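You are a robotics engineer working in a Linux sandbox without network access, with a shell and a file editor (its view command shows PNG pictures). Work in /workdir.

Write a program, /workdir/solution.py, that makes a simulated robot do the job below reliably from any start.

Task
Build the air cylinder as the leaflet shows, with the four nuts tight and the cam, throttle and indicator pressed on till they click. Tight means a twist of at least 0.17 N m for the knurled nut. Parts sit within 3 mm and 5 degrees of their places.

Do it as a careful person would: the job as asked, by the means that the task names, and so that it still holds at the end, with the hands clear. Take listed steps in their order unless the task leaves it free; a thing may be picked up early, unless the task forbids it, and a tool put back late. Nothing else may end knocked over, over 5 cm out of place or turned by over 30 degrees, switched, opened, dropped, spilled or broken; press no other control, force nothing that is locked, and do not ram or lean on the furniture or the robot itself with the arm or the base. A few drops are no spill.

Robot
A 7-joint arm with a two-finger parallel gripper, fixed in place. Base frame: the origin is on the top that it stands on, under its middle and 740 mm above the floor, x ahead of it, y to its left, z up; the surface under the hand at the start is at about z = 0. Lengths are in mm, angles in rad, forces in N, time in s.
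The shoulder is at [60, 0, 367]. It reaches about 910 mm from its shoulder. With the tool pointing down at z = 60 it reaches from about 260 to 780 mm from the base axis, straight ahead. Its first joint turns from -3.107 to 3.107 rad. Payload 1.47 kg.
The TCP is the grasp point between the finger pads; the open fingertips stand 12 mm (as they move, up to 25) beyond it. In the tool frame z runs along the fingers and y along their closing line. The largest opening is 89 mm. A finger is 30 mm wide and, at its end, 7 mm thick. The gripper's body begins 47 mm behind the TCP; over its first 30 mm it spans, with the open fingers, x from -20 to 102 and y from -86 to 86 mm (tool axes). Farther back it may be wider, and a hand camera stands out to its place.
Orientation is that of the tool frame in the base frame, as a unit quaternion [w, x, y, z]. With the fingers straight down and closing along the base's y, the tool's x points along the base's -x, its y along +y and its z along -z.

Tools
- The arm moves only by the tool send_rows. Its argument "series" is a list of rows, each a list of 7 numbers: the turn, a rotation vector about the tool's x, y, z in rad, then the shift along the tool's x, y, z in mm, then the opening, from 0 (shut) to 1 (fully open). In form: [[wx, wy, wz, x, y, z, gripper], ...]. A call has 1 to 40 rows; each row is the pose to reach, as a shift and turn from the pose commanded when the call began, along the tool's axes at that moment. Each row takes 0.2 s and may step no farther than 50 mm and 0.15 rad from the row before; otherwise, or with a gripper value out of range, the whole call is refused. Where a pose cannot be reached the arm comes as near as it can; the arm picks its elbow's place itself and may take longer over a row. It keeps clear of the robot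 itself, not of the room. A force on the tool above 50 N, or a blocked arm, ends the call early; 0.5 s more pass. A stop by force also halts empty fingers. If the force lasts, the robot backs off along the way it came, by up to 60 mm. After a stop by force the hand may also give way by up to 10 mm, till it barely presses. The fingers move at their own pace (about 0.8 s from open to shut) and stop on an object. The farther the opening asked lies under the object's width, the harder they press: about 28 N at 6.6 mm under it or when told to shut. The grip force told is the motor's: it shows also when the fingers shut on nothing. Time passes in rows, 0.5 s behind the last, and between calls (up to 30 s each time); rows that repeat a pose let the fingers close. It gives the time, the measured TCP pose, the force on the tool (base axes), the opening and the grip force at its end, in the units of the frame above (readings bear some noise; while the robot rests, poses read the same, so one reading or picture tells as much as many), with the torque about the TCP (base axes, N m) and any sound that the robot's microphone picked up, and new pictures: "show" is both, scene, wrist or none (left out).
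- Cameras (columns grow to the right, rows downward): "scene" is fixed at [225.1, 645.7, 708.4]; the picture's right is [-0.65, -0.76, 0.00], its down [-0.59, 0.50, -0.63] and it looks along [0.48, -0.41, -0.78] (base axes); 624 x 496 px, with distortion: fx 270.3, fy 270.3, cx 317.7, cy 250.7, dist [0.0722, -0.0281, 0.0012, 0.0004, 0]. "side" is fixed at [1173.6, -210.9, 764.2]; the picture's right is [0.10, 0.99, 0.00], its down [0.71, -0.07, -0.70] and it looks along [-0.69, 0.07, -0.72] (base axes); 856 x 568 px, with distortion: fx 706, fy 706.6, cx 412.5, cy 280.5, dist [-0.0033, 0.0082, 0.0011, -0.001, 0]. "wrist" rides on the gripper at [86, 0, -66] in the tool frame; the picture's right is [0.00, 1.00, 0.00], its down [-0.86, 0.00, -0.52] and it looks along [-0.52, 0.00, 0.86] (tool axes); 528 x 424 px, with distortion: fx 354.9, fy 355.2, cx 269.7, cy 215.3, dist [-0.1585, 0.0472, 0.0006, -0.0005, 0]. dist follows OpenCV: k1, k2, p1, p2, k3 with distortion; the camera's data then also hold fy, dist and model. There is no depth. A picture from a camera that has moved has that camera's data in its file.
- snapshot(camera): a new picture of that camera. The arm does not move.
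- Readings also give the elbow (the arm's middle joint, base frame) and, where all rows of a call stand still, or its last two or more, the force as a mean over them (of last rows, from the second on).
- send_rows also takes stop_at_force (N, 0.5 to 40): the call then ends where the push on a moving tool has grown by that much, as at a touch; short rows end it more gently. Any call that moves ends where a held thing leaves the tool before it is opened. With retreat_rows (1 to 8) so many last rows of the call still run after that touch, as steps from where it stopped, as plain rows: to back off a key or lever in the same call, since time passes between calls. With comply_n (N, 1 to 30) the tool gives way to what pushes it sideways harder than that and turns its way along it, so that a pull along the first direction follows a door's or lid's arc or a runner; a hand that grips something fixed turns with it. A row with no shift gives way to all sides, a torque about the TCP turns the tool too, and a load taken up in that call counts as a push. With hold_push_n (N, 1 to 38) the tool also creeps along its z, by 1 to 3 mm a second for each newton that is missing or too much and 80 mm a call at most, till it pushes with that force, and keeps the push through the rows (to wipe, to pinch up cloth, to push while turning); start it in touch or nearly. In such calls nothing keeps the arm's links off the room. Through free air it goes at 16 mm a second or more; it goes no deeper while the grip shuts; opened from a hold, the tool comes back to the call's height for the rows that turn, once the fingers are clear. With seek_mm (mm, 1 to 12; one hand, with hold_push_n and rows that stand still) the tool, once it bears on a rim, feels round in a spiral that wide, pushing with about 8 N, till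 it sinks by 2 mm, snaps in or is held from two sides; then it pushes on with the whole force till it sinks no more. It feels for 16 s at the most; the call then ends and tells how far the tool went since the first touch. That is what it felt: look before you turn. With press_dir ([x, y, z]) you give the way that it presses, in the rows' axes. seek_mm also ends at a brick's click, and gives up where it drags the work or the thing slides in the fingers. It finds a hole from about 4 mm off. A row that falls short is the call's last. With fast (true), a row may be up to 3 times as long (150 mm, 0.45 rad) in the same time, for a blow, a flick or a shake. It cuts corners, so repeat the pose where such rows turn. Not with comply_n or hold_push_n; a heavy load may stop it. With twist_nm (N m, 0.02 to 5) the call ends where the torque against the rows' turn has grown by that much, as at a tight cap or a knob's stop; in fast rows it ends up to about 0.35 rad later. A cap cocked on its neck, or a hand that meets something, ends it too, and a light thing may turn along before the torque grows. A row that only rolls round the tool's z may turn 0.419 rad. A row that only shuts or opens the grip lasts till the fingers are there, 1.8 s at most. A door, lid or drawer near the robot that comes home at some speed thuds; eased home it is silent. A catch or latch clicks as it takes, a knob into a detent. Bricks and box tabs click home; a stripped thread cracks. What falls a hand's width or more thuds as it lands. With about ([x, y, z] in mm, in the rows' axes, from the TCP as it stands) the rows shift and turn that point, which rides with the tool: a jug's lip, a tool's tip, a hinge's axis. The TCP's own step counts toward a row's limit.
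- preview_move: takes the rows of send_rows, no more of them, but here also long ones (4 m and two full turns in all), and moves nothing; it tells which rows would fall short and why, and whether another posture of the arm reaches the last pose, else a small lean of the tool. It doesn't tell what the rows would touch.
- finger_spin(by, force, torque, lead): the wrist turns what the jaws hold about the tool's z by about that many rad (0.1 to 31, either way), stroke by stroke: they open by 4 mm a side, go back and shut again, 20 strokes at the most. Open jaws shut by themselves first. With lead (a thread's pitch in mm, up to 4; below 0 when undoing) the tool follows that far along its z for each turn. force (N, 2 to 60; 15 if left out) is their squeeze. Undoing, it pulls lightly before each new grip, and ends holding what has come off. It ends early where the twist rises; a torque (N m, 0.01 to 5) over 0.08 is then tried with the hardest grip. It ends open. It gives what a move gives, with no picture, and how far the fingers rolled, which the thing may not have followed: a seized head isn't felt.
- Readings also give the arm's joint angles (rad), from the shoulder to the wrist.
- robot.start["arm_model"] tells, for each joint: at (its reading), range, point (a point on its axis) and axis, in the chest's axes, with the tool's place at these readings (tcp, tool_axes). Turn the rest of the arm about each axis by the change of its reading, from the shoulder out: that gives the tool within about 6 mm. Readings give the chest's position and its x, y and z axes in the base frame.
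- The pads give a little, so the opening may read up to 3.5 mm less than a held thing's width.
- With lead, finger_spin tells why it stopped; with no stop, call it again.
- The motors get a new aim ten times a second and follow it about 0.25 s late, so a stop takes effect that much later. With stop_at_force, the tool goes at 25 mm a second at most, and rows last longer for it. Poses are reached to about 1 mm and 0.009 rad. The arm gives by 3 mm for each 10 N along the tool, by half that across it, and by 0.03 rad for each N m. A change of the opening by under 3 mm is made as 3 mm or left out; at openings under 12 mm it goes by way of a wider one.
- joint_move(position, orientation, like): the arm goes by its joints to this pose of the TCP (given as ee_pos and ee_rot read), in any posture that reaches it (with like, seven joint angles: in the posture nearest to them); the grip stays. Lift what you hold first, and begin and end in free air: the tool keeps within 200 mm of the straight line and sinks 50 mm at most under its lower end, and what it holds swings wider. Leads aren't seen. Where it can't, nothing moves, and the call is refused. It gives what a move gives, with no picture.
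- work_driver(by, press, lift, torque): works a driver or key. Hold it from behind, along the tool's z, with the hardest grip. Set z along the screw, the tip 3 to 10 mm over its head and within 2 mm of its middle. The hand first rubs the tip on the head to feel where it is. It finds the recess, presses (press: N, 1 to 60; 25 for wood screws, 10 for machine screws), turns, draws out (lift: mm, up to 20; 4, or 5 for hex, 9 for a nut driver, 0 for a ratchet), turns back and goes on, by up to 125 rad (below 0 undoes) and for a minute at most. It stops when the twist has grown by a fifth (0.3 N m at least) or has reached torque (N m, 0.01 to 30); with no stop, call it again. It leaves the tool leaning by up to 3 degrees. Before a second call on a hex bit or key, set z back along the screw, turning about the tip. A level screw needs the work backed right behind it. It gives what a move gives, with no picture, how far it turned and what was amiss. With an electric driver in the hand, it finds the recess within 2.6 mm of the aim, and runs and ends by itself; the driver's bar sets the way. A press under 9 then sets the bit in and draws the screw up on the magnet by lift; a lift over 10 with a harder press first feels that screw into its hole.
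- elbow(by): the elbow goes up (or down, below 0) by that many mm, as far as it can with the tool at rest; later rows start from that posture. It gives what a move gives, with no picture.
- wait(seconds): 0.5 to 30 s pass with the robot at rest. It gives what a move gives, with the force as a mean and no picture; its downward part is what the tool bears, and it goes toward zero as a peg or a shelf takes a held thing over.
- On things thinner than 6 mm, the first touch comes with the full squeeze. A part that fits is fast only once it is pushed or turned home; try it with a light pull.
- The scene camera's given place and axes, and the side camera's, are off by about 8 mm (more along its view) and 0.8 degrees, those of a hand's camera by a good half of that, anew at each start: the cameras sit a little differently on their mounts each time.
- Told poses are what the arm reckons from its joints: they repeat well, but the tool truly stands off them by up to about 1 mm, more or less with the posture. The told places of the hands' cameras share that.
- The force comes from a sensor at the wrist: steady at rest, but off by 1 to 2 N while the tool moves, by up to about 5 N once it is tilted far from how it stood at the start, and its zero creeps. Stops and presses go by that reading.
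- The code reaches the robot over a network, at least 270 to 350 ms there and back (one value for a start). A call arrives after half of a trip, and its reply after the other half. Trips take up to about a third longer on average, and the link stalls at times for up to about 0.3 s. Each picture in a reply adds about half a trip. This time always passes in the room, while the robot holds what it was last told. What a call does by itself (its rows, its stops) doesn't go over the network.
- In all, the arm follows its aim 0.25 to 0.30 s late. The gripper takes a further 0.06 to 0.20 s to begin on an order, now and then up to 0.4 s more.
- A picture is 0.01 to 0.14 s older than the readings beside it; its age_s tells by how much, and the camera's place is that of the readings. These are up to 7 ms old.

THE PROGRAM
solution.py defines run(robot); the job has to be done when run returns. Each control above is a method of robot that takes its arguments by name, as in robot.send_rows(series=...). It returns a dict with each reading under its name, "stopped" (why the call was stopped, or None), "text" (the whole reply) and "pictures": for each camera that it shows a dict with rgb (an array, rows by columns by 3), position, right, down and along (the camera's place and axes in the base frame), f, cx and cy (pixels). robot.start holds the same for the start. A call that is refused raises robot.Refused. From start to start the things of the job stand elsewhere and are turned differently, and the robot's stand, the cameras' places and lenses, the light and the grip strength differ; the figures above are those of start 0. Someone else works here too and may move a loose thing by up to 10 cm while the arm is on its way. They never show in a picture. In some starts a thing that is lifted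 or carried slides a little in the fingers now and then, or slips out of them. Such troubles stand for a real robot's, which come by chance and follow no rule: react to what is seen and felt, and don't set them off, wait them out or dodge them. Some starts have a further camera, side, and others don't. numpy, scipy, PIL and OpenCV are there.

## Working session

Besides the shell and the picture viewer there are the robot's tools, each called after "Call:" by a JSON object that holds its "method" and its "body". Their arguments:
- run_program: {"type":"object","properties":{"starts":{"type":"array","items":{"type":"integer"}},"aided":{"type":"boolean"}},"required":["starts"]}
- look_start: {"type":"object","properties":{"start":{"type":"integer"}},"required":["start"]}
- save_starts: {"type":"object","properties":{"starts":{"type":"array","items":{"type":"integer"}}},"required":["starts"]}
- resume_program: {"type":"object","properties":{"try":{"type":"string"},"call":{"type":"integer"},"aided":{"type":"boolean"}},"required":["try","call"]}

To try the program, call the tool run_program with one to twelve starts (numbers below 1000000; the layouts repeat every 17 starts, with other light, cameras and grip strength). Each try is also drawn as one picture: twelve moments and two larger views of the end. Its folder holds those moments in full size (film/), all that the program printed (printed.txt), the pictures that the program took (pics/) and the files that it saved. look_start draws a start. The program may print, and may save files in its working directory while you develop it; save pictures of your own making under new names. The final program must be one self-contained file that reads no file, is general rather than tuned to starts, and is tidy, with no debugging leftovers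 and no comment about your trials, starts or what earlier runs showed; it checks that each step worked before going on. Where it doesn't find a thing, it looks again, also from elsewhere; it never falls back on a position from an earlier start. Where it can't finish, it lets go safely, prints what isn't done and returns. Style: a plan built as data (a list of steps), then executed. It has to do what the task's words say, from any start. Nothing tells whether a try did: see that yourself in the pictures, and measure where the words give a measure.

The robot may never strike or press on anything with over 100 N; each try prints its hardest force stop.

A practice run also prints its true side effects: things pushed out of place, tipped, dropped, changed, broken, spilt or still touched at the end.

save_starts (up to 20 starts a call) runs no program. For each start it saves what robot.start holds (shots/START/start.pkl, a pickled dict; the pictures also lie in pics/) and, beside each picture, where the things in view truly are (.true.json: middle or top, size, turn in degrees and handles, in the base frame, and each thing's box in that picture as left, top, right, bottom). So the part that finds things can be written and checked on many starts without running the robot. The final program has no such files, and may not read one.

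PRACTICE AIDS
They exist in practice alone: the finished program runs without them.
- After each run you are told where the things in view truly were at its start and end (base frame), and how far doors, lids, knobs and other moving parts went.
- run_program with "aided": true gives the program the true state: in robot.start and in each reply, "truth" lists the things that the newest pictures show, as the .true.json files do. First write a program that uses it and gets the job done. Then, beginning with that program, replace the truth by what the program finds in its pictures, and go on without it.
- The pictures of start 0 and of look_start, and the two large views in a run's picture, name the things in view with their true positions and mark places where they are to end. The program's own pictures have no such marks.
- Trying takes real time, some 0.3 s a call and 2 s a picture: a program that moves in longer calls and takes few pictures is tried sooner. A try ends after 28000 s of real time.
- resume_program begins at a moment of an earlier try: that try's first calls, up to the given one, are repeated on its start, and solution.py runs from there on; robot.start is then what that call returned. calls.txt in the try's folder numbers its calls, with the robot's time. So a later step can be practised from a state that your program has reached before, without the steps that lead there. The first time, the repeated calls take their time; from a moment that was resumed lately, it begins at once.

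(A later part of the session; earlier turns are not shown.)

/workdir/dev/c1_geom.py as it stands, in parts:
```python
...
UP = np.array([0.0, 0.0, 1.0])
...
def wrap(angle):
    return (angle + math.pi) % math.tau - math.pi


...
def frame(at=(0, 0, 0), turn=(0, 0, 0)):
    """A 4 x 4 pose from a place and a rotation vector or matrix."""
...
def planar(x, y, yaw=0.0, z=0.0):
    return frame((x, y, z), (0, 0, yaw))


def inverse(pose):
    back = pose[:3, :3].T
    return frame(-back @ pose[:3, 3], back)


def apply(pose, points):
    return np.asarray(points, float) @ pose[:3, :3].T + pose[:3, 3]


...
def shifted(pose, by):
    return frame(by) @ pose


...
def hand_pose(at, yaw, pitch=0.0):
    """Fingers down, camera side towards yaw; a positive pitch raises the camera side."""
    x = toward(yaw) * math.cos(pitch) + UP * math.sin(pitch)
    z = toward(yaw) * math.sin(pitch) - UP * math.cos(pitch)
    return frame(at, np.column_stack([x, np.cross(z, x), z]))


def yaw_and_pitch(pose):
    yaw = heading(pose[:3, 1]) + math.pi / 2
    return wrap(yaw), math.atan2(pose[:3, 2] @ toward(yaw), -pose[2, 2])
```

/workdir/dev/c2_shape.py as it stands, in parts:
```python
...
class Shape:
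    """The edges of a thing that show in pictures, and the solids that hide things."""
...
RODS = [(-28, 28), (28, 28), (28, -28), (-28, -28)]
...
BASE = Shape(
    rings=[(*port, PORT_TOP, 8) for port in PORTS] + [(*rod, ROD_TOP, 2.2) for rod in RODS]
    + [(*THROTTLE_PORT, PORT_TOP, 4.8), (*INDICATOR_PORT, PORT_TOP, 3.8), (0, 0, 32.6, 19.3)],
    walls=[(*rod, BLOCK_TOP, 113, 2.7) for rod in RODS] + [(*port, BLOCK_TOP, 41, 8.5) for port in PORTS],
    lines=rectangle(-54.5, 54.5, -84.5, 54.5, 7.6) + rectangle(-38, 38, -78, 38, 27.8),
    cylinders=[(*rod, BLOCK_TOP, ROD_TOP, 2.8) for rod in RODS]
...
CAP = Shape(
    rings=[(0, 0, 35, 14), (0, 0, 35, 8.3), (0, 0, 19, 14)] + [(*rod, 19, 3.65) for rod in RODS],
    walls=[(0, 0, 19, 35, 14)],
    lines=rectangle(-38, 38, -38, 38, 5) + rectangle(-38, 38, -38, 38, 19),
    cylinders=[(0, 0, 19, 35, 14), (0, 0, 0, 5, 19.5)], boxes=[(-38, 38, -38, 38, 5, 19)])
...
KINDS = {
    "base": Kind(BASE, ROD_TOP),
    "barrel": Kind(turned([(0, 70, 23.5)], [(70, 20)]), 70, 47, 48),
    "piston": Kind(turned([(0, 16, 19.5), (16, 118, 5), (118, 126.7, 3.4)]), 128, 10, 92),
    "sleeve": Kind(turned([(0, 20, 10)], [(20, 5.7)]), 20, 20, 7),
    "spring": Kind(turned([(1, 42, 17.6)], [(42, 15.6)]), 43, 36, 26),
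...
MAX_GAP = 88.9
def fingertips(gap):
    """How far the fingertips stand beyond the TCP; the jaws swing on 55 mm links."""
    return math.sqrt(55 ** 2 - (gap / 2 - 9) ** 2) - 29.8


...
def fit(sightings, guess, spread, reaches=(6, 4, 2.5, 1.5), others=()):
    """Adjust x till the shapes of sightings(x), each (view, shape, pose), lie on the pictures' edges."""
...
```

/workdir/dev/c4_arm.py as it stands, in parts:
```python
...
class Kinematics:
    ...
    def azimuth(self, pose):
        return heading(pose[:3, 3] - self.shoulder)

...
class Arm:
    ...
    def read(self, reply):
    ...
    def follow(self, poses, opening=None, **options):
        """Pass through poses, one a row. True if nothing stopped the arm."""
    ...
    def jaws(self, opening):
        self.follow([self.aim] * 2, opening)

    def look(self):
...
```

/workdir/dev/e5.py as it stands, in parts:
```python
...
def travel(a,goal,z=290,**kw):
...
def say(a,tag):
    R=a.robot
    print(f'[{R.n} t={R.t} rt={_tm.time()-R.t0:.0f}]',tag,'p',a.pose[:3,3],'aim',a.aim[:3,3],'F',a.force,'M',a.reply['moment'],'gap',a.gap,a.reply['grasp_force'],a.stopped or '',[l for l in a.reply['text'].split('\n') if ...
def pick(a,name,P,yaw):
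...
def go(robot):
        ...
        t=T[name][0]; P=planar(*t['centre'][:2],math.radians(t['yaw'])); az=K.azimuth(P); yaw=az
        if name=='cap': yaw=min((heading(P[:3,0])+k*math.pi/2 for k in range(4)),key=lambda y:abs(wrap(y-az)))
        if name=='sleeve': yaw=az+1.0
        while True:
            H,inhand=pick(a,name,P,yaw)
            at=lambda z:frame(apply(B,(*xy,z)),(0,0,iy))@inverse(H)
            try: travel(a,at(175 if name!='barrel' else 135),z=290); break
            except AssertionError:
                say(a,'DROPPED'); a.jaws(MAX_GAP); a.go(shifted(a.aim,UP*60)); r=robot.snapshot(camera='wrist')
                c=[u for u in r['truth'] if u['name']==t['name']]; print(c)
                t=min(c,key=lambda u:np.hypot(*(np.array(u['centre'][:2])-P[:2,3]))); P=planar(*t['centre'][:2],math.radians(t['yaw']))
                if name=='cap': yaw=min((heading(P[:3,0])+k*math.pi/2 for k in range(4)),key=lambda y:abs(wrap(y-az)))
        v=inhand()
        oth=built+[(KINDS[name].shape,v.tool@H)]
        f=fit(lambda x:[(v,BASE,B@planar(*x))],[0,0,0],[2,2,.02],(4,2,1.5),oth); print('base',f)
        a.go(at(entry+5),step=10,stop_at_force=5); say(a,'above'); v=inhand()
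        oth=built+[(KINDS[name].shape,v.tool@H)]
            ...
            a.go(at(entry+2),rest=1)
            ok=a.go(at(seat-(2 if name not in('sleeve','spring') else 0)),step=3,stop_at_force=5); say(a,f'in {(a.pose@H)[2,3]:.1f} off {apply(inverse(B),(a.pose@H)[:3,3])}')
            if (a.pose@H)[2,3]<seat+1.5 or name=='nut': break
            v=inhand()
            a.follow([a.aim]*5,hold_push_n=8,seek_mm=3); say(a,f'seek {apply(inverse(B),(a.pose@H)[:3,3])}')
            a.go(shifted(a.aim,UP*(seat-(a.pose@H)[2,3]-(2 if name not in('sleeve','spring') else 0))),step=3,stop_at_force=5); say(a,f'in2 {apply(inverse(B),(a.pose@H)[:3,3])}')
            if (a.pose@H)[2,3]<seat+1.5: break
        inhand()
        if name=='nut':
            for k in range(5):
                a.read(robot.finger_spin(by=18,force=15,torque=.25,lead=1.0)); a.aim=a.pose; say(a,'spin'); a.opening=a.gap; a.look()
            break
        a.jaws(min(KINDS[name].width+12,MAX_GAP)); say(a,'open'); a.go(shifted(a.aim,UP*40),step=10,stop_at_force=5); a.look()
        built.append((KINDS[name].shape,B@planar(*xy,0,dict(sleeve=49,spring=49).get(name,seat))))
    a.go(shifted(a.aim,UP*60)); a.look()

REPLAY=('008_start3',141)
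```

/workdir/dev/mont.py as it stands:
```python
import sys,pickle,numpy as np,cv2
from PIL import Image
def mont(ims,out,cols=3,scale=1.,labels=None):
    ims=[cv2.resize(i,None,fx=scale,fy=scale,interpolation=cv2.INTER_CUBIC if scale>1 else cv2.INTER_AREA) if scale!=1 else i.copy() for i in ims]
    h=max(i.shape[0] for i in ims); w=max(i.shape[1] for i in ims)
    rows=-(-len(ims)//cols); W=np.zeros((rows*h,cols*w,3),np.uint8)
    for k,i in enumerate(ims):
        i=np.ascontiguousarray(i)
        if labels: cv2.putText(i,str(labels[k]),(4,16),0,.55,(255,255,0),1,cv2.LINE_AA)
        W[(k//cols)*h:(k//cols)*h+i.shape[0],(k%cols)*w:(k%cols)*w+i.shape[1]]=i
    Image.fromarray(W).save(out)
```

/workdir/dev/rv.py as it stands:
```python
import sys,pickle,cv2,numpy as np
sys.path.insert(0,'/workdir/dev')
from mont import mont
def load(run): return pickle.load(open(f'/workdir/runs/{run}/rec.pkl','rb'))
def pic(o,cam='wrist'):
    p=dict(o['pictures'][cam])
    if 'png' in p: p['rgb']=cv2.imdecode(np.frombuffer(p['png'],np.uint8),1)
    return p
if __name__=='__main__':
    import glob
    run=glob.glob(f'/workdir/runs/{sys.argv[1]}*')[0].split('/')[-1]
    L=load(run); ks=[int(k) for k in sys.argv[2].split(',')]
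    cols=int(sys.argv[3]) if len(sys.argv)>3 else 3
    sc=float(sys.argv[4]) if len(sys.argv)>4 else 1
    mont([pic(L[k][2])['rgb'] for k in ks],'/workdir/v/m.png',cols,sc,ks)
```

```bash
cd /workdir; grep -n "DROPPED" runs/009_start3/printed.txt | head -1; sed -n '/DROPPED/,$p' runs/009_start3/printed.txt | cut -c1-330 | head -40; python - <<'E'
import sys; sys.path.insert(0,'dev')
from rv import *
L=load('009_start3')
for k in (188,190,192): print(L[k][2]['text'].replace('\n',' | '))
print([k for k in range(141,len(L)) if L[k][0]=='snapshot'])
E
```

```text
91:[141 t=258.7 rt=3] DROPPED p [ 673.7 -328.9  159. ] aim [ 673.7 -328.9  159. ] F [ 1.   1.3 -0.4] M [-0.19, 0.14, -0.01] gap 0.0 19.5 stopped in row 4: the held thing left the tool; the commanded pose is now the measured one ['stopped in row 4: the held thing left the tool; the commanded pose is now the measured one']
[141 t=258.7 rt=3] DROPPED p [ 673.7 -328.9  159. ] aim [ 673.7 -328.9  159. ] F [ 1.   1.3 -0.4] M [-0.19, 0.14, -0.01] gap 0.0 19.5 stopped in row 4: the held thing left the tool; the commanded pose is now the measured one ['stopped in row 4: the held thing left the tool; the commanded pose is now the measured one']
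[{'name': 'front cap', 'centre': [673.0, -327.0, 18.0], 'size': [76.0, 76.0, 35.0], 'yaw': 17.0, 'tilt': 0, 'foot_top_z': [0.0, 35.0]}]
cap seen Fit(x=array([ 0.02, -0.41, -0.  ]), match=0.7374792820903885, count=251)
[150 t=279.1 rt=15] down p [ 673.1 -327.1   25.1] aim [ 673.13 -327.3    24.98] F [ 0.5  0.6 -0.1] M [-0.1, 0.07, 0.0] gap 88.8 0.1  []
cap low Fit(x=array([ 0.28, -0.12, -0.  ]), match=0.6209737100908833, count=248)
inhand [ 0.31 -0.51 24.85]
[152 t=281.3 rt=17] shut p [ 673.2 -327.1   25.3] aim [ 673.15 -327.24   25.08] F [0.29 0.65 0.17] M [-0.08, 0.03, 0.0] gap 76.0 28.2  []
  [153] held [-0.36  0.21 -0.43 -0.37  0.21  0.14] 0.7994859043137852 231
[154 t=283.4 rt=20] lifted p [ 672.6 -326.7   49.1] aim [ 673.15 -327.24   50.08] F [ 1.   0.8 -2.2] M [-0.13, 0.14, -0.01] gap 76.0 27.7  []
  [155] held [-0.35  0.21 -0.43 -0.38  0.2   0.15] 0.8039771038552989 230
  [159] held [-0.4   0.25 -0.51 -0.3   0.34  0.02] 0.6918731293120941 231
base Fit(x=array([-0.02, -0.4 ,  0.  ]), match=0.7228423717410065, count=344)
[160 t=294.0 rt=30] above p [ 314.2 -236.1  190.6] aim [ 314.23 -236.59  190.77] F [ 0.7  0.5 -2.3] M [-0.07, 0.11, 0.0] gap 76.0 27.3  []
  [161] held [-0.39  0.22 -0.5  -0.26  0.32  0.03] 0.7247301902605857 231
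base Fit(x=array([ 0.23, -0.3 , -0.  ]), match=0.7134115496656105, count=323)
[163 t=301.6 rt=38] in 95.6 off [-0.2  -0.49 95.55] p [ 314.5 -236.1  120.4] aim [ 314.5 -236.1  120.4] F [ 1.   0.5 -2.4] M [-0.11, 0.12, 0.0] gap 76.0 28.3 stopped in row 24: the force on the tool changed by as much as was asked; the commanded pose now lies on the row's line, as far along as the tool got ["stopped in row 24: t
  [164] held [-0.38  0.2  -0.53 -0.29  0.26  0.02] 0.5704309372674852 231
[165 t=303.8 rt=41] open p [ 314.6 -236.2  120.5] aim [ 314.53 -236.13  120.43] F [ 0.74  0.58 -0.49] M [-0.1, 0.1, 0.0] gap 88.3 0.1  []
nut seen Fit(x=array([-0.3 ,  0.17,  0.  ]), match=0.8541266036360231, count=73)
[173 t=319.5 rt=49] down p [ 626.3 -198.7   31.7] aim [ 625.85 -198.2    32.02] F [ 0.9  0.8 -0.2] M [-0.13, 0.12, 0.0] gap 40.0 0.0  []
nut low Fit(x=array([0.09, 0.43, 0.  ]), match=0.6527661885300727, count=73)
inhand [-0.87 -0.46 31.99]
[175 t=321.7 rt=52] shut p [ 626.3 -198.7   31.8] aim [ 625.99 -198.35   31.96] F [ 0.99  0.78 -0.21] M [-0.13, 0.14, 0.0] gap 21.1 28.2  []
  [176] held [-0.85  0.19 -0.8  -0.06  0.55  0.  ] 0.698966007606656 51
[177 t=323.9 rt=54] lifted p [ 625.4 -198.8   57.3] aim [ 625.81 -198.48   57.06] F [ 0.7  1.3 -0.3] M [-0.2, 0.1, 0.0] gap 21.1 27.6  []
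  [178] held [-1.14  0.08 -1.09 -0.02  0.62  0.  ] 0.7018048858642578 50
  [182] held [-1.53  0.14 -1.48 -0.07  0.88  0.  ] 0.6910513335583257 51
base Fit(x=array([-0.03, -0.05,  0.  ]), match=0.7059897789588341, count=260)
[183 t=334.9 rt=66] above p [ 331.  -273.5  162.9] aim [ 330.89 -273.33  162.96] F [ 0.3  0.9 -0.1] M [-0.14, 0.04, 0.0] gap 21.1 28.1  []
  [184] held [-1.17  0.16 -1.14 -0.09  0.59  0.  ] 0.736432767381855 51
base Fit(x=array([-0.33, -0.09,  0.  ]), match=0.7493426830737622, count=231)
[186 t=338.5 rt=70] in 119.9 off [-28.29  28.1  119.91] p [ 331.4 -273.4  151.9] aim [ 331.4 -273.4  151.9] F [0.6 1.  0.4] M [-0.17, 0.08, 0.0] gap 21.1 27.4 stopped in row 5: the force on the tool changed by as much as was asked; the commanded pose now lies on the row's line, as far along as the tool got ["stopped in row 5: th
  [187] held [-1.36  0.14 -1.3  -0.07  0.8   0.  ] 0.7388527066099877 51
[188 t=400.0 rt=145] spin p [ 331.1 -272.5  150.2] aim [ 331.1 -272.5  150.2] F [0.66 0.94 0.21] M [-0.16, 0.09, 0.0] gap 32.3 0.1  ['fingers rolled: 17.994', 'strokes: 7']
[190 t=460.4 rt=234] spin p [ 330.9 -273.1  145.6] aim [ 330.9 -273.1  145.6] F [0.79 1.54 0.08] M [-0.21, 0.11, 0.0] gap 32.3 0.0  ['fingers rolled: 16.581', 'strokes: 6']
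[192 t=536.2 rt=317] spin p [ 330.5 -274.2  154.3] aim [ 330.5 -274.2  154.3] F [0.91 1.   0.79] M [-0.14, 0.12, 0.0] gap 0.0 22.9 the grip shut on nothing ['fingers rolled: 8.552', 'strokes: 5', 'stopped: the grip shut on nothing']
[194 t=539.1 rt=322] spin p [ 330.5 -274.2  154.3] aim [ 330.5 -274.2  154.3] F [0.75 0.95 0.26] M [-0.13, 0.11, 0.01] gap 0.0 23.2 the jaws are shut, and hold nothing ['fingers rolled: 0.0', 'strokes: 0', 'stopped: the jaws are shut, and hold nothing']
[196 t=541.9 rt=326] spin p [ 330.5 -274.2  154.3] aim [ 330.5 -274.2  154.3] F [0.74 0.96 0.22] M [-0.15, 0.11, 0.0] gap 0.0 22.9 the jaws are shut, and hold nothing ['fingers rolled: 0.0', 'strokes: 0', 'stopped: the jaws are shut, and hold nothing']
t: 400.0 | ee_pos: [331.1, -272.5, 150.2] | ee_rot: [0.0, -0.23, 0.973, -0.005] | force: [0.6, 1.1, 0.2] | mean force: [0.66, 0.94, 0.21] | moment: [-0.16, 0.09, 0.0] | finger_gap: 32.3 | grasp_force: 0.1 | joint angles: [-0.401, 0.068, -0.379, 2.564, 0.042, 0.508, 1.861] | elbow: [115.1, -45.1, 655.9] | chest position: [0.0, 0.0, 367.0] | chest axes: [[1.0, 0.0, 0.0], [0.0, 1.0, 0.0], [0.0, 0.0, 1.0]] | fingers rolled: 17.994 | strokes: 7
t: 460.4 | ee_pos: [330.9, -273.1, 145.6] | ee_rot: [-0.006, 0.208, 0.978, 0.0] | force: [0.7, 1.4, 0.2] | mean force: [0.79, 1.54, 0.08] | moment: [-0.21, 0.11, 0.0] | finger_gap: 32.3 | grasp_force: 0.0 | joint angles: [-0.223, 0.099, -0.552, 2.548, 0.091, 0.52, 2.707] | elbow: [125.9, -43.1, 653.8] | chest position: [0.0, 0.0, 367.0] | chest axes: [[1.0, 0.0, 0.0], [0.0, 1.0, 0.0], [0.0, 0.0, 1.0]] | fingers rolled: 16.581 | strokes: 6
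t: 536.2 | ee_pos: [330.5, -274.2, 154.3] | ee_rot: [-0.003, -0.466, 0.885, 0.013] | force: [0.8, 0.9, 0.1] | mean force: [0.91, 1.0, 0.79] | moment: [-0.14, 0.12, 0.0] | finger_gap: 0.0 | grasp_force: 22.9 | joint angles: [-0.312, 0.077, -0.475, 2.529, 0.066, 0.572, 1.33] | elbow: [117.9, -44.1, 655.7] | chest position: [0.0, 0.0, 367.0] | chest axes: [[1.0, 0.0, 0.0], [0.0, 1.0, 0.0], [0.0, 0.0, 1.0]] | fingers rolled: 8.552 | strokes: 5 | stopped: the grip shut on nothing
[144, 148, 151, 153, 155, 159, 161, 164, 167, 171, 174, 176, 178, 182, 184, 187, 189, 191, 193, 195, 197, 199]
```

```bash
cd /workdir; python dev/rv.py 009 164,167,187,189,191,199; python - <<'E'
import sys; sys.path.insert(0,'dev')
from rv import *
L=load('009_start3')
for k in (167,187,189,191,193,199):
    print(k); 
    for t in L[k][2]['truth']:
        if t['centre'][2]>40 and t['name']!='leaflet': print('  ',t)
E
```

```text
167
   {'name': 'cylinder base', 'centre': [321.0, -223.0, 63.0], 'size': [110.0, 140.0, 126.0], 'yaw': 158.0, 'tilt': 0, 'foot_top_z': [0.0, 126.0]}
   {'name': 'cylinder barrel', 'centre': [315.0, -237.0, 65.0], 'size': [47.0, 47.0, 70.0], 'yaw': 39.0, 'tilt': 0, 'foot_top_z': [30.0, 100.0]}
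   {'name': 'piston', 'centre': [314.0, -238.0, 99.0], 'size': [39.0, 39.0, 128.0], 'yaw': -50.0, 'tilt': 0, 'foot_top_z': [35.0, 163.0]}
   {'name': 'stop sleeve', 'centre': [314.0, -238.0, 61.0], 'size': [20.0, 19.0, 20.0], 'yaw': -39.0, 'tilt': 0, 'foot_top_z': [51.0, 71.0]}
   {'name': 'return spring', 'centre': [315.0, -237.0, 73.0], 'size': [36.0, 36.0, 43.0], 'yaw': 145.0, 'tilt': 0, 'foot_top_z': [51.0, 94.0]}
   {'name': 'front cap', 'centre': [315.0, -237.0, 113.0], 'size': [76.0, 76.0, 35.0], 'yaw': 68.0, 'tilt': 0, 'foot_top_z': [95.0, 130.0]}
187
   {'name': 'cylinder base', 'centre': [321.0, -223.0, 63.0], 'size': [110.0, 140.0, 126.0], 'yaw': 158.0, 'tilt': 0, 'foot_top_z': [0.0, 126.0]}
   {'name': 'cylinder barrel', 'centre': [315.0, -237.0, 65.0], 'size': [47.0, 47.0, 70.0], 'yaw': 39.0, 'tilt': 0, 'foot_top_z': [30.0, 100.0]}
   {'name': 'piston', 'centre': [314.0, -238.0, 99.0], 'size': [39.0, 39.0, 128.0], 'yaw': -50.0, 'tilt': 0, 'foot_top_z': [35.0, 163.0]}
   {'name': 'stop sleeve', 'centre': [314.0, -238.0, 61.0], 'size': [20.0, 19.0, 20.0], 'yaw': -39.0, 'tilt': 0, 'foot_top_z': [51.0, 71.0]}
   {'name': 'return spring', 'centre': [315.0, -237.0, 73.0], 'size': [36.0, 36.0, 43.0], 'yaw': 145.0, 'tilt': 0, 'foot_top_z': [51.0, 94.0]}
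   {'name': 'front cap', 'centre': [315.0, -237.0, 113.0], 'size': [76.0, 76.0, 35.0], 'yaw': 68.0, 'tilt': 0, 'foot_top_z': [95.0, 130.0]}
   {'name': 'knurled nut', 'centre': [331.0, -273.0, 128.0], 'size': [22.0, 22.0, 17.0], 'yaw': 23.0, 'tilt': 0, 'foot_top_z': [120.0, 137.0]}
189
   {'name': 'cylinder base', 'centre': [321.0, -223.0, 63.0], 'size': [110.0, 140.0, 126.0], 'yaw': 158.0, 'tilt': 0, 'foot_top_z': [0.0, 126.0]}
   {'name': 'cylinder barrel', 'centre': [315.0, -237.0, 65.0], 'size': [47.0, 47.0, 70.0], 'yaw': 39.0, 'tilt': 0, 'foot_top_z': [30.0, 100.0]}
   {'name': 'piston', 'centre': [314.0, -238.0, 99.0], 'size': [39.0, 39.0, 128.0], 'yaw': -50.0, 'tilt': 0, 'foot_top_z': [35.0, 163.0]}
   {'name': 'stop sleeve', 'centre': [314.0, -238.0, 61.0], 'size': [20.0, 19.0, 20.0], 'yaw': -39.0, 'tilt': 0, 'foot_top_z': [51.0, 71.0]}
   {'name': 'return spring', 'centre': [315.0, -237.0, 73.0], 'size': [36.0, 36.0, 43.0], 'yaw': 145.0, 'tilt': 0, 'foot_top_z': [51.0, 94.0]}
   {'name': 'front cap', 'centre': [314.0, -237.0, 113.0], 'size': [76.0, 76.0, 35.0], 'yaw': 68.0, 'tilt': 0, 'foot_top_z': [95.0, 130.0]}
   {'name': 'knurled nut', 'centre': [331.0, -273.0, 126.0], 'size': [22.0, 22.0, 17.0], 'yaw': 72.0, 'tilt': 0, 'foot_top_z': [117.0, 134.0]}
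191
   {'name': 'cylinder base', 'centre': [321.0, -223.0, 63.0], 'size': [110.0, 140.0, 126.0], 'yaw': 158.0, 'tilt': 0, 'foot_top_z': [0.0, 126.0]}
   {'name': 'cylinder barrel', 'centre': [315.0, -237.0, 65.0], 'size': [47.0, 47.0, 70.0], 'yaw': 39.0, 'tilt': 0, 'foot_top_z': [30.0, 100.0]}
   {'name': 'piston', 'centre': [314.0, -238.0, 99.0], 'size': [39.0, 39.0, 128.0], 'yaw': -50.0, 'tilt': 0, 'foot_top_z': [35.0, 163.0]}
   {'name': 'stop sleeve', 'centre': [314.0, -238.0, 61.0], 'size': [20.0, 19.0, 20.0], 'yaw': -39.0, 'tilt': 0, 'foot_top_z': [51.0, 71.0]}
   {'name': 'return spring', 'centre': [315.0, -237.0, 73.0], 'size': [36.0, 36.0, 43.0], 'yaw': 145.0, 'tilt': 0, 'foot_top_z': [51.0, 94.0]}
   {'name': 'front cap', 'centre': [314.0, -237.0, 113.0], 'size': [76.0, 76.0, 35.0], 'yaw': 68.0, 'tilt': 0, 'foot_top_z': [95.0, 130.0]}
   {'name': 'knurled nut', 'centre': [331.0, -273.0, 123.0], 'size': [22.0, 22.0, 17.0], 'yaw': -159.0, 'tilt': 0, 'foot_top_z': [114.0, 131.0]}
193
   {'name': 'cylinder base', 'centre': [321.0, -225.0, 63.0], 'size': [110.0, 140.0, 126.0], 'yaw': 157.0, 'tilt': 0, 'foot_top_z': [0.0, 126.0]}
   {'name': 'cylinder barrel', 'centre': [315.0, -239.0, 65.0], 'size': [47.0, 47.0, 70.0], 'yaw': 38.0, 'tilt': 0, 'foot_top_z': [30.0, 100.0]}
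   {'name': 'piston', 'centre': [315.0, -239.0, 99.0], 'size': [39.0, 39.0, 128.0], 'yaw': -15.0, 'tilt': 0, 'foot_top_z': [35.0, 163.0]}
   {'name': 'stop sleeve', 'centre': [315.0, -239.0, 61.0], 'size': [20.0, 19.0, 20.0], 'yaw': -4.0, 'tilt': 0, 'foot_top_z': [51.0, 71.0]}
   {'name': 'return spring', 'centre': [315.0, -238.0, 73.0], 'size': [36.0, 36.0, 43.0], 'yaw': 178.0, 'tilt': 0, 'foot_top_z': [51.0, 94.0]}
   {'name': 'front cap', 'centre': [316.0, -240.0, 115.0], 'size': [76.0, 76.0, 35.0], 'yaw': 67.0, 'tilt': 5, 'foot_top_z': [92.0, 137.0]}
   {'name': 'knurled nut', 'centre': [330.0, -276.0, 122.0], 'size': [22.0, 22.0, 17.0], 'yaw': 43.0, 'tilt': 0, 'foot_top_z': [113.0, 130.0]}
199
   {'name': 'cylinder base', 'centre': [321.0, -225.0, 63.0], 'size': [110.0, 140.0, 126.0], 'yaw': 157.0, 'tilt': 0, 'foot_top_z': [0.0, 126.0]}
   {'name': 'cylinder barrel', 'centre': [315.0, -239.0, 65.0], 'size': [47.0, 47.0, 70.0], 'yaw': 38.0, 'tilt': 0, 'foot_top_z': [30.0, 100.0]}
   {'name': 'piston', 'centre': [315.0, -239.0, 99.0], 'size': [39.0, 39.0, 128.0], 'yaw': -15.0, 'tilt': 0, 'foot_top_z': [35.0, 163.0]}
   {'name': 'stop sleeve', 'centre': [315.0, -239.0, 61.0], 'size': [20.0, 19.0, 20.0], 'yaw': -4.0, 'tilt': 0, 'foot_top_z': [51.0, 71.0]}
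   {'name': 'return spring', 'centre': [315.0, -238.0, 73.0], 'size': [36.0, 36.0, 43.0], 'yaw': 178.0, 'tilt': 0, 'foot_top_z': [51.0, 94.0]}
   {'name': 'front cap', 'centre': [316.0, -240.0, 115.0], 'size': [76.0, 76.0, 35.0], 'yaw': 67.0, 'tilt': 5, 'foot_top_z': [92.0, 137.0]}
   {'name': 'knurled nut', 'centre': [330.0, -276.0, 121.0], 'size': [22.0, 22.0, 17.0], 'yaw': 43.0, 'tilt': 0, 'foot_top_z': [113.0, 130.0]}
```

View /workdir/v/m.png

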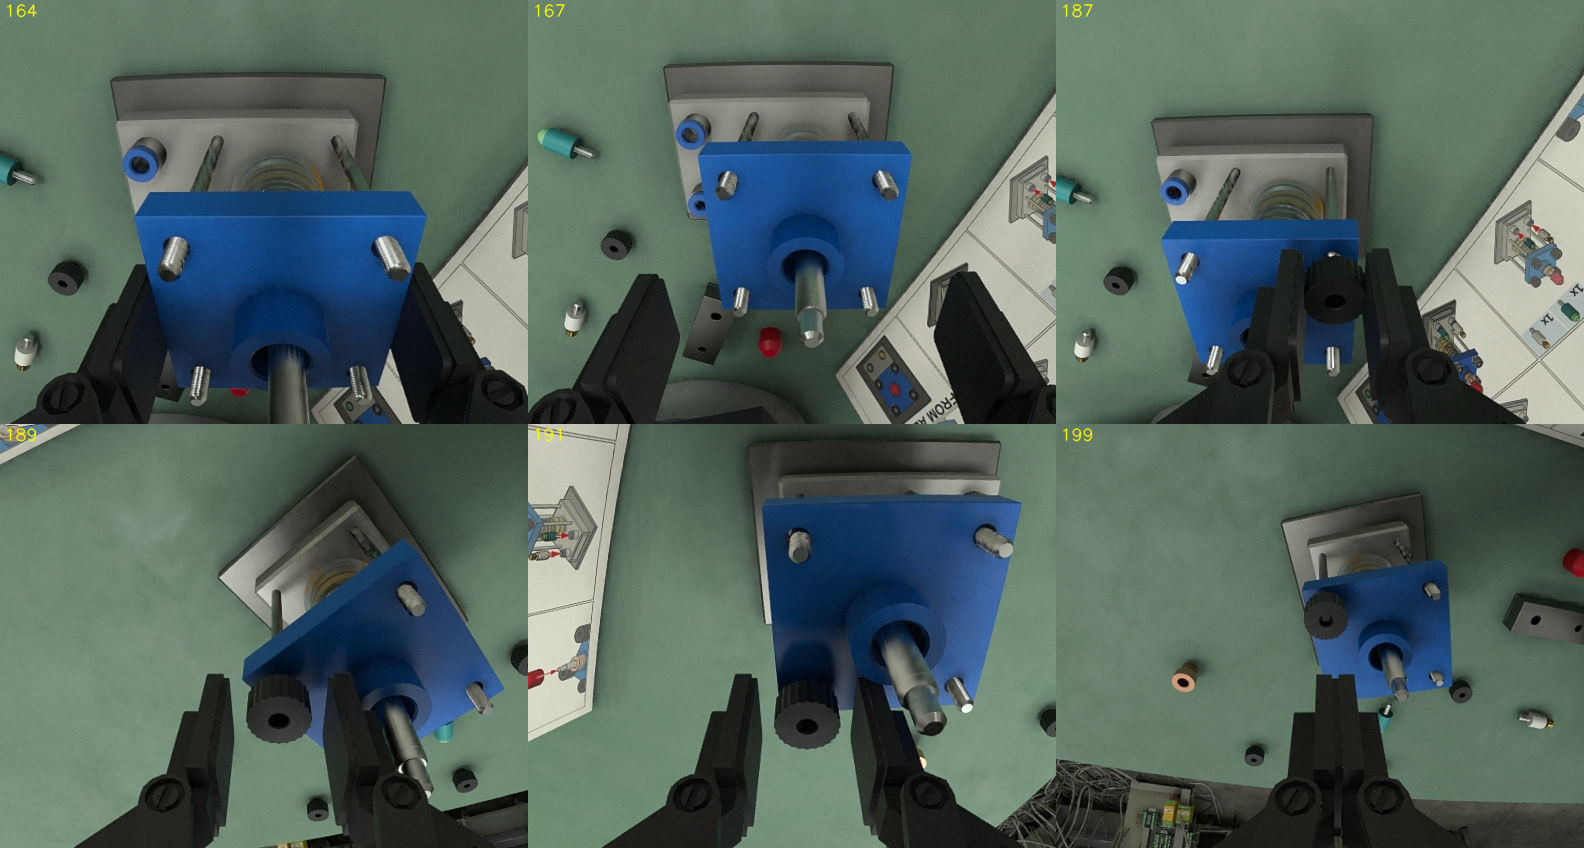

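```bash
cd /workdir/dev; python - <<'E'
s=open('e5.py').read()
i=s.index("        if name=='nut':\n            for k in range(5):"); j=s.index("        a.jaws(min(KINDS[name].width+12,MAX_GAP))")
s=s[:i]+"        if name=='nut': return rest(robot,a,T,B,iy,built)\n"+s[j:]
s=s.replace("REPLAY=('008_start3',141)","REPLAY=('009_start3',187)")
s+='''
def tr(a,tag,names=('nut','cap','base','bush','cam','indicator','throttle')):
    r=a.robot.snapshot(camera='wrist')
    print('   T',a.robot.n,tag,[(t['name'].split()[-1],t['centre'],t['yaw'],t['tilt'],t['foot_top_z']) for t in r['truth'] if t['centre'][2]>40 and t['name'].split()[-1] in names])
def roll(a,c,az,p0,p1,step=.4,lead=0,**kw):
    n=math.ceil(abs(p1-p0)/step)
    P=[a.aim]+[a.aim@frame((0,0,lead*(p0-p1)*k/n/math.tau),(0,0,(p0-p1)*k/n)) for k in range(1,n+1)]
    return a.follow(P,**kw)
def strokes(a,B,rod,total,held,tips=124.5,twist=.1):
    az=a.kinematics.azimuth(frame(apply(B,(*rod,0)))); c=apply(B,(*rod,tips+fingertips(22))); done=0
    while done<total-.05:
        psi=wrap(yaw_and_pitch(a.aim)[0]-az)
        if not held:
            roll(a,c,az,psi,2.6,opening=26.5); a.go(hand_pose(c,az+2.6)); psi=2.6
        held=False; to=max(-2.6,psi-(total-done))
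        ok=roll(a,c,az,psi,to,opening=0,twist_nm=twist); done+=psi-wrap(yaw_and_pitch(a.aim)[0]-az); say(a,f'stroke {done:.1f} J7 {a.joints[6]}')
        if not ok: break
    a.jaws(26.5)
def carry(a,T,B,iy,name,k,xy,z):
    t=T[name][k]; P=planar(*t['centre'][:2],math.radians(t['yaw'])); az=a.kinematics.azimuth(P)
    while True:
        H,inhand=pick(a,name,P,az)
        at=lambda z,B=B:frame(apply(B,(*xy,z)),(0,0,iy))@inverse(H)
        try: travel(a,at(175),z=230); break
        except AssertionError:
            say(a,'DROPPED'); a.jaws(MAX_GAP); a.go(shifted(a.aim,UP*60)); r=a.robot.snapshot(camera='wrist')
            c=[u for u in r['truth'] if u['name']==t['name']]; print(c)
            t=min(c,key=lambda u:np.hypot(*(np.array(u['centre'][:2])-P[:2,3]))); P=planar(*t['centre'][:2]); assert t['tilt']<5
    return H,inhand
def refit(a,B,built,extra=()):
    v=a.look(); f=fit(lambda x:[(v,BASE,B@planar(*x)),(v,CAP,B@planar(*x)@planar(0,0,0,95))],[0,0,0],[2,2,.02],(4,2,1.5),[(s,v.tool@H) for s,H in extra]+[(Shape(boxes=[(-37,37,-37,37,101,113)]),B)]); print('base',f)
    return B@planar(*f.x) if f.count>60 and f.match>.4 else B
def rest(robot,a,T,B,iy,built):
    K=a.kinematics
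    strokes(a,B,RODS[0],5.5*math.tau,True); tr(a,'nut0'); a.go(shifted(a.aim,UP*50),step=10)
    for k,rod in((1,RODS[2]),(2,RODS[1]),(3,RODS[3])):
        H,inhand=carry(a,T,B,iy,'nut',k,rod,0); at=lambda z:frame(apply(B,(*rod,z)),(0,0,iy))@inverse(H)
        a.go(at(131),step=10,stop_at_force=5); B=refit(a,B,built,[(KINDS['nut'].shape,H)])
        a.go(at(128),rest=1); a.go(at(116),step=3,stop_at_force=4); say(a,f'on {(a.pose@H)[2,3]:.1f}')
        strokes(a,B,rod,5.5*math.tau,True); tr(a,f'nut{k}'); a.go(shifted(a.aim,UP*50),step=10)
    for rod in (RODS[0],RODS[2],RODS[1],RODS[3]):
        c=apply(B,(*rod,124.5+fingertips(22))); az=K.azimuth(frame(c))
        travel(a,hand_pose(c+UP*45,az+2.6),z=195,opening=30); B=refit(a,B,built); c=apply(B,(*rod,124.5+fingertips(22)))
        a.go(hand_pose(c+UP*15,az+2.6),opening=26.5); a.go(hand_pose(c,az+2.6),step=4,stop_at_force=5); a.jaws(0); say(a,'grip')
        for n in range(24):
            ok=roll(a,c,az,0,-.2,step=.05,twist_nm=.25); say(a,f'turn {n}')
            if abs(a.reply['moment'][2])>.22 or not ok: break
        a.jaws(26.5); tr(a,'tight'); a.go(shifted(a.aim,UP*50),step=10)
'''
open('e6.py','w').write(s)
E
cat c1_geom.py c2_shape.py c4_arm.py h_rec.py e6.py > ../solution.py; python - <<'E'
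import pickle
s=pickle.load(open('/workdir/shots/0/start.pkl','rb')); print(s['arm_model']['range'])
E
```

```text
[[-3.05433, 3.05433], [-2.02458, 2.05949], [-3.05433, 3.05433], [-0.05236, 3.15905], [-3.05433, 3.05433], [-1.65806, 3.10669], [-3.05433, 3.05433]]
```

Call:
{"method": "resume_program", "body": {"try": "009_start3", "call": 187, "aided": true}}

```text
start 3: the program ran to its end; ended at 832 s after 222 calls; force stops 0; side effects: none; picture: runs/010_start3/film.png
truly, at the start (base frame, mm): cylinder base middle [321.0, -223.0, 63.0], turned 158.0 degrees; cylinder barrel middle [486.0, -72.0, 35.0], turned 53.0 degrees; piston middle [553.0, -436.0, 64.0], turned -69.0 degrees; stop sleeve middle [602.0, -398.0, 10.0], turned 4.0 degrees; return spring middle [456.0, -273.0, 22.0], turned 143.0 degrees; front cap middle [674.0, -328.0, 18.0], turned 17.0 degrees; guide bush middle [508.0, -251.0, 12.0], turned -154.0 degrees; knurled nut middle [626.0, -198.0, 9.0], turned 26.0 degrees; knurled nut middle [298.0, -72.0, 9.0], turned -40.0 degrees; knurled nut middle [532.0, -123.0, 9.0], turned -6.0 degrees; knurled nut middle [431.0, -12.0, 9.0], turned 65.0 degrees; trip cam middle [148.0, -138.0, 12.0], turned -153.0 degrees; air throttle middle [241.0, 29.0, 9.0], turned 129.0 degrees; pressure indicator middle [381.0, -87.0, 8.0], turned 43.0 degrees; leaflet middle [144.0, -395.0, 133.0], turned 134.0 degrees; fitting holder middle [187.0, -95.0, 9.0], turned 135.0 degrees
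truly, at the end (base frame, mm): cylinder base middle [320.0, -223.0, 63.0], turned 158.0 degrees; cylinder barrel middle [314.0, -237.0, 65.0], turned 38.0 degrees; piston middle [314.0, -238.0, 99.0], turned -52.0 degrees; stop sleeve middle [314.0, -238.0, 61.0], turned -41.0 degrees; return spring middle [314.0, -238.0, 73.0], turned 141.0 degrees; front cap middle [674.0, -328.0, 18.0], turned 17.0 degrees; guide bush middle [508.0, -251.0, 12.0], turned -154.0 degrees; knurled nut middle [626.0, -198.0, 9.0], turned 26.0 degrees; knurled nut middle [299.0, -200.0, 122.0], turned -38.0 degrees; knurled nut middle [278.0, -252.0, 122.0], turned -14.0 degrees; knurled nut middle [351.0, -221.0, 122.0], turned 45.0 degrees; trip cam middle [148.0, -138.0, 12.0], turned -153.0 degrees; air throttle middle [241.0, 29.0, 9.0], turned 129.0 degrees; pressure indicator middle [381.0, -87.0, 8.0], turned 43.0 degrees; fitting holder middle [187.0, -95.0, 9.0], turned 135.0 degrees; leaflet middle [144.0, -395.0, 133.0], turned 134.0 degrees
9.0 rt=385] turn 2 p [ 350.6 -220.8  149.5] aim [ 350.36 -220.79  149.56] F [0.1 0.7 0. ] M [-0.1, 0.0, 0.02] gap 21.6 27.6  []
[392 t=800.9 rt=387] turn 3 p [ 350.7 -220.8  149.5] aim [ 350.46 -220.79  149.54] F [ 0.2  0.4 -0.1] M [-0.05, 0.01, 0.01] gap 21.6 27.6  []
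[393 t=802.7 rt=389] turn 4 p [ 350.7 -220.9  149.5] aim [ 350.46 -220.79  149.54] F [ 3.5 -0.1  0. ] M [0.0, 0.03, 0.02] gap 21.6 27.3  []
[394 t=804.7 rt=392] turn 5 p [ 350.7 -221.   149.4] aim [ 350.46 -220.79  149.54] F [3.3 0.6 0. ] M [-0.1, 0.06, 0.03] gap 21.6 27.9  []
[395 t=806.6 rt=394] turn 6 p [ 351.  -221.   149.4] aim [ 350.46 -220.79  149.54] F [ 2.8  0.7 -0.1] M [-0.13, -0.11, 0.03] gap 21.6 28.2  []
[396 t=808.4 rt=396] turn 7 p [ 351.  -221.2  149.4] aim [ 350.46 -220.79  149.54] F [ 3.1  0.4 -0.1] M [-0.1, -0.11, 0.03] gap 21.6 28.3  []
[397 t=810.3 rt=398] turn 8 p [ 350.9 -221.3  149.3] aim [ 350.46 -220.79  149.54] F [ 3.2  0.4 -0.1] M [-0.09, -0.03, 0.02] gap 21.6 28.1  []
[398 t=812.3 rt=401] turn 9 p [ 350.8 -221.4  149.4] aim [ 350.46 -220.79  149.54] F [ 3.6 -1.7  0.2] M [-0.1, 0.0, 0.03] gap 21.6 27.7  []
[399 t=814.2 rt=403] turn 10 p [ 350.8 -221.4  149.4] aim [ 350.46 -220.79  149.54] F [ 3.5 -1.7  0.1] M [-0.03, -0.09, 0.03] gap 21.6 27.3  []
[400 t=816.2 rt=406] turn 11 p [ 350.8 -221.5  149.3] aim [ 350.46 -220.79  149.54] F [ 3.2 -1.2  0.1] M [-0.11, -0.01, 0.02] gap 21.6 28.2  []
[401 t=818.0 rt=408] turn 12 p [ 350.7 -221.3  149.2] aim [ 350.46 -220.79  149.54] F [ 3.  -1.8  0.1] M [-0.14, -0.12, 0.05] gap 21.6 27.7  []
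[402 t=820.0 rt=411] turn 13 p [ 350.7 -221.3  149.1] aim [ 350.53 -220.94  149.41] F [ 1.  -1.9  0.1] M [-0.28, 0.08, 0.16] gap 21.6 27.4  []
[403 t=822.0 rt=413] turn 14 p [ 350.5 -221.2  149.1] aim [ 350.52 -221.02  149.32] F [ 0.7 -1.9  0. ] M [-0.17, 0.01, 0.22] gap 21.6 28.1  []
[404 t=824.0 rt=415] turn 15 p [ 350.1 -220.4  149.2] aim [ 350.4  -220.83  149.28] F [0.7 1.  0.7] M [-0.1, 0.09, 0.18] gap 22.1 27.3  []
[405 t=825.9 rt=417] turn 16 p [ 350.3 -220.5  149.1] aim [ 350.37 -220.73  149.23] F [0.2 1.  0.3] M [-0.13, 0.0, 0.09] gap 21.6 28.3  []
[406 t=827.7 rt=419] turn 17 p [ 350.5 -220.1  149.1] aim [ 350.41 -220.54  149.19] F [0.1 1.  0.5] M [-0.13, 0.0, 0.24] gap 21.6 27.9  []
   T 408 tight [('base', [320.0, -223.0, 63.0], 158.0, 0, [0.0, 126.0]), ('nut', [299.0, -200.0, 122.0], -38.0, 0, [114.0, 131.0]), ('nut', [278.0, -252.0, 122.0], -14.0, 0, [114.0, 131.0]), ('nut', [351.0, -221.0, 122.0], 45.0, 0, [114.0, 131.0])]
```

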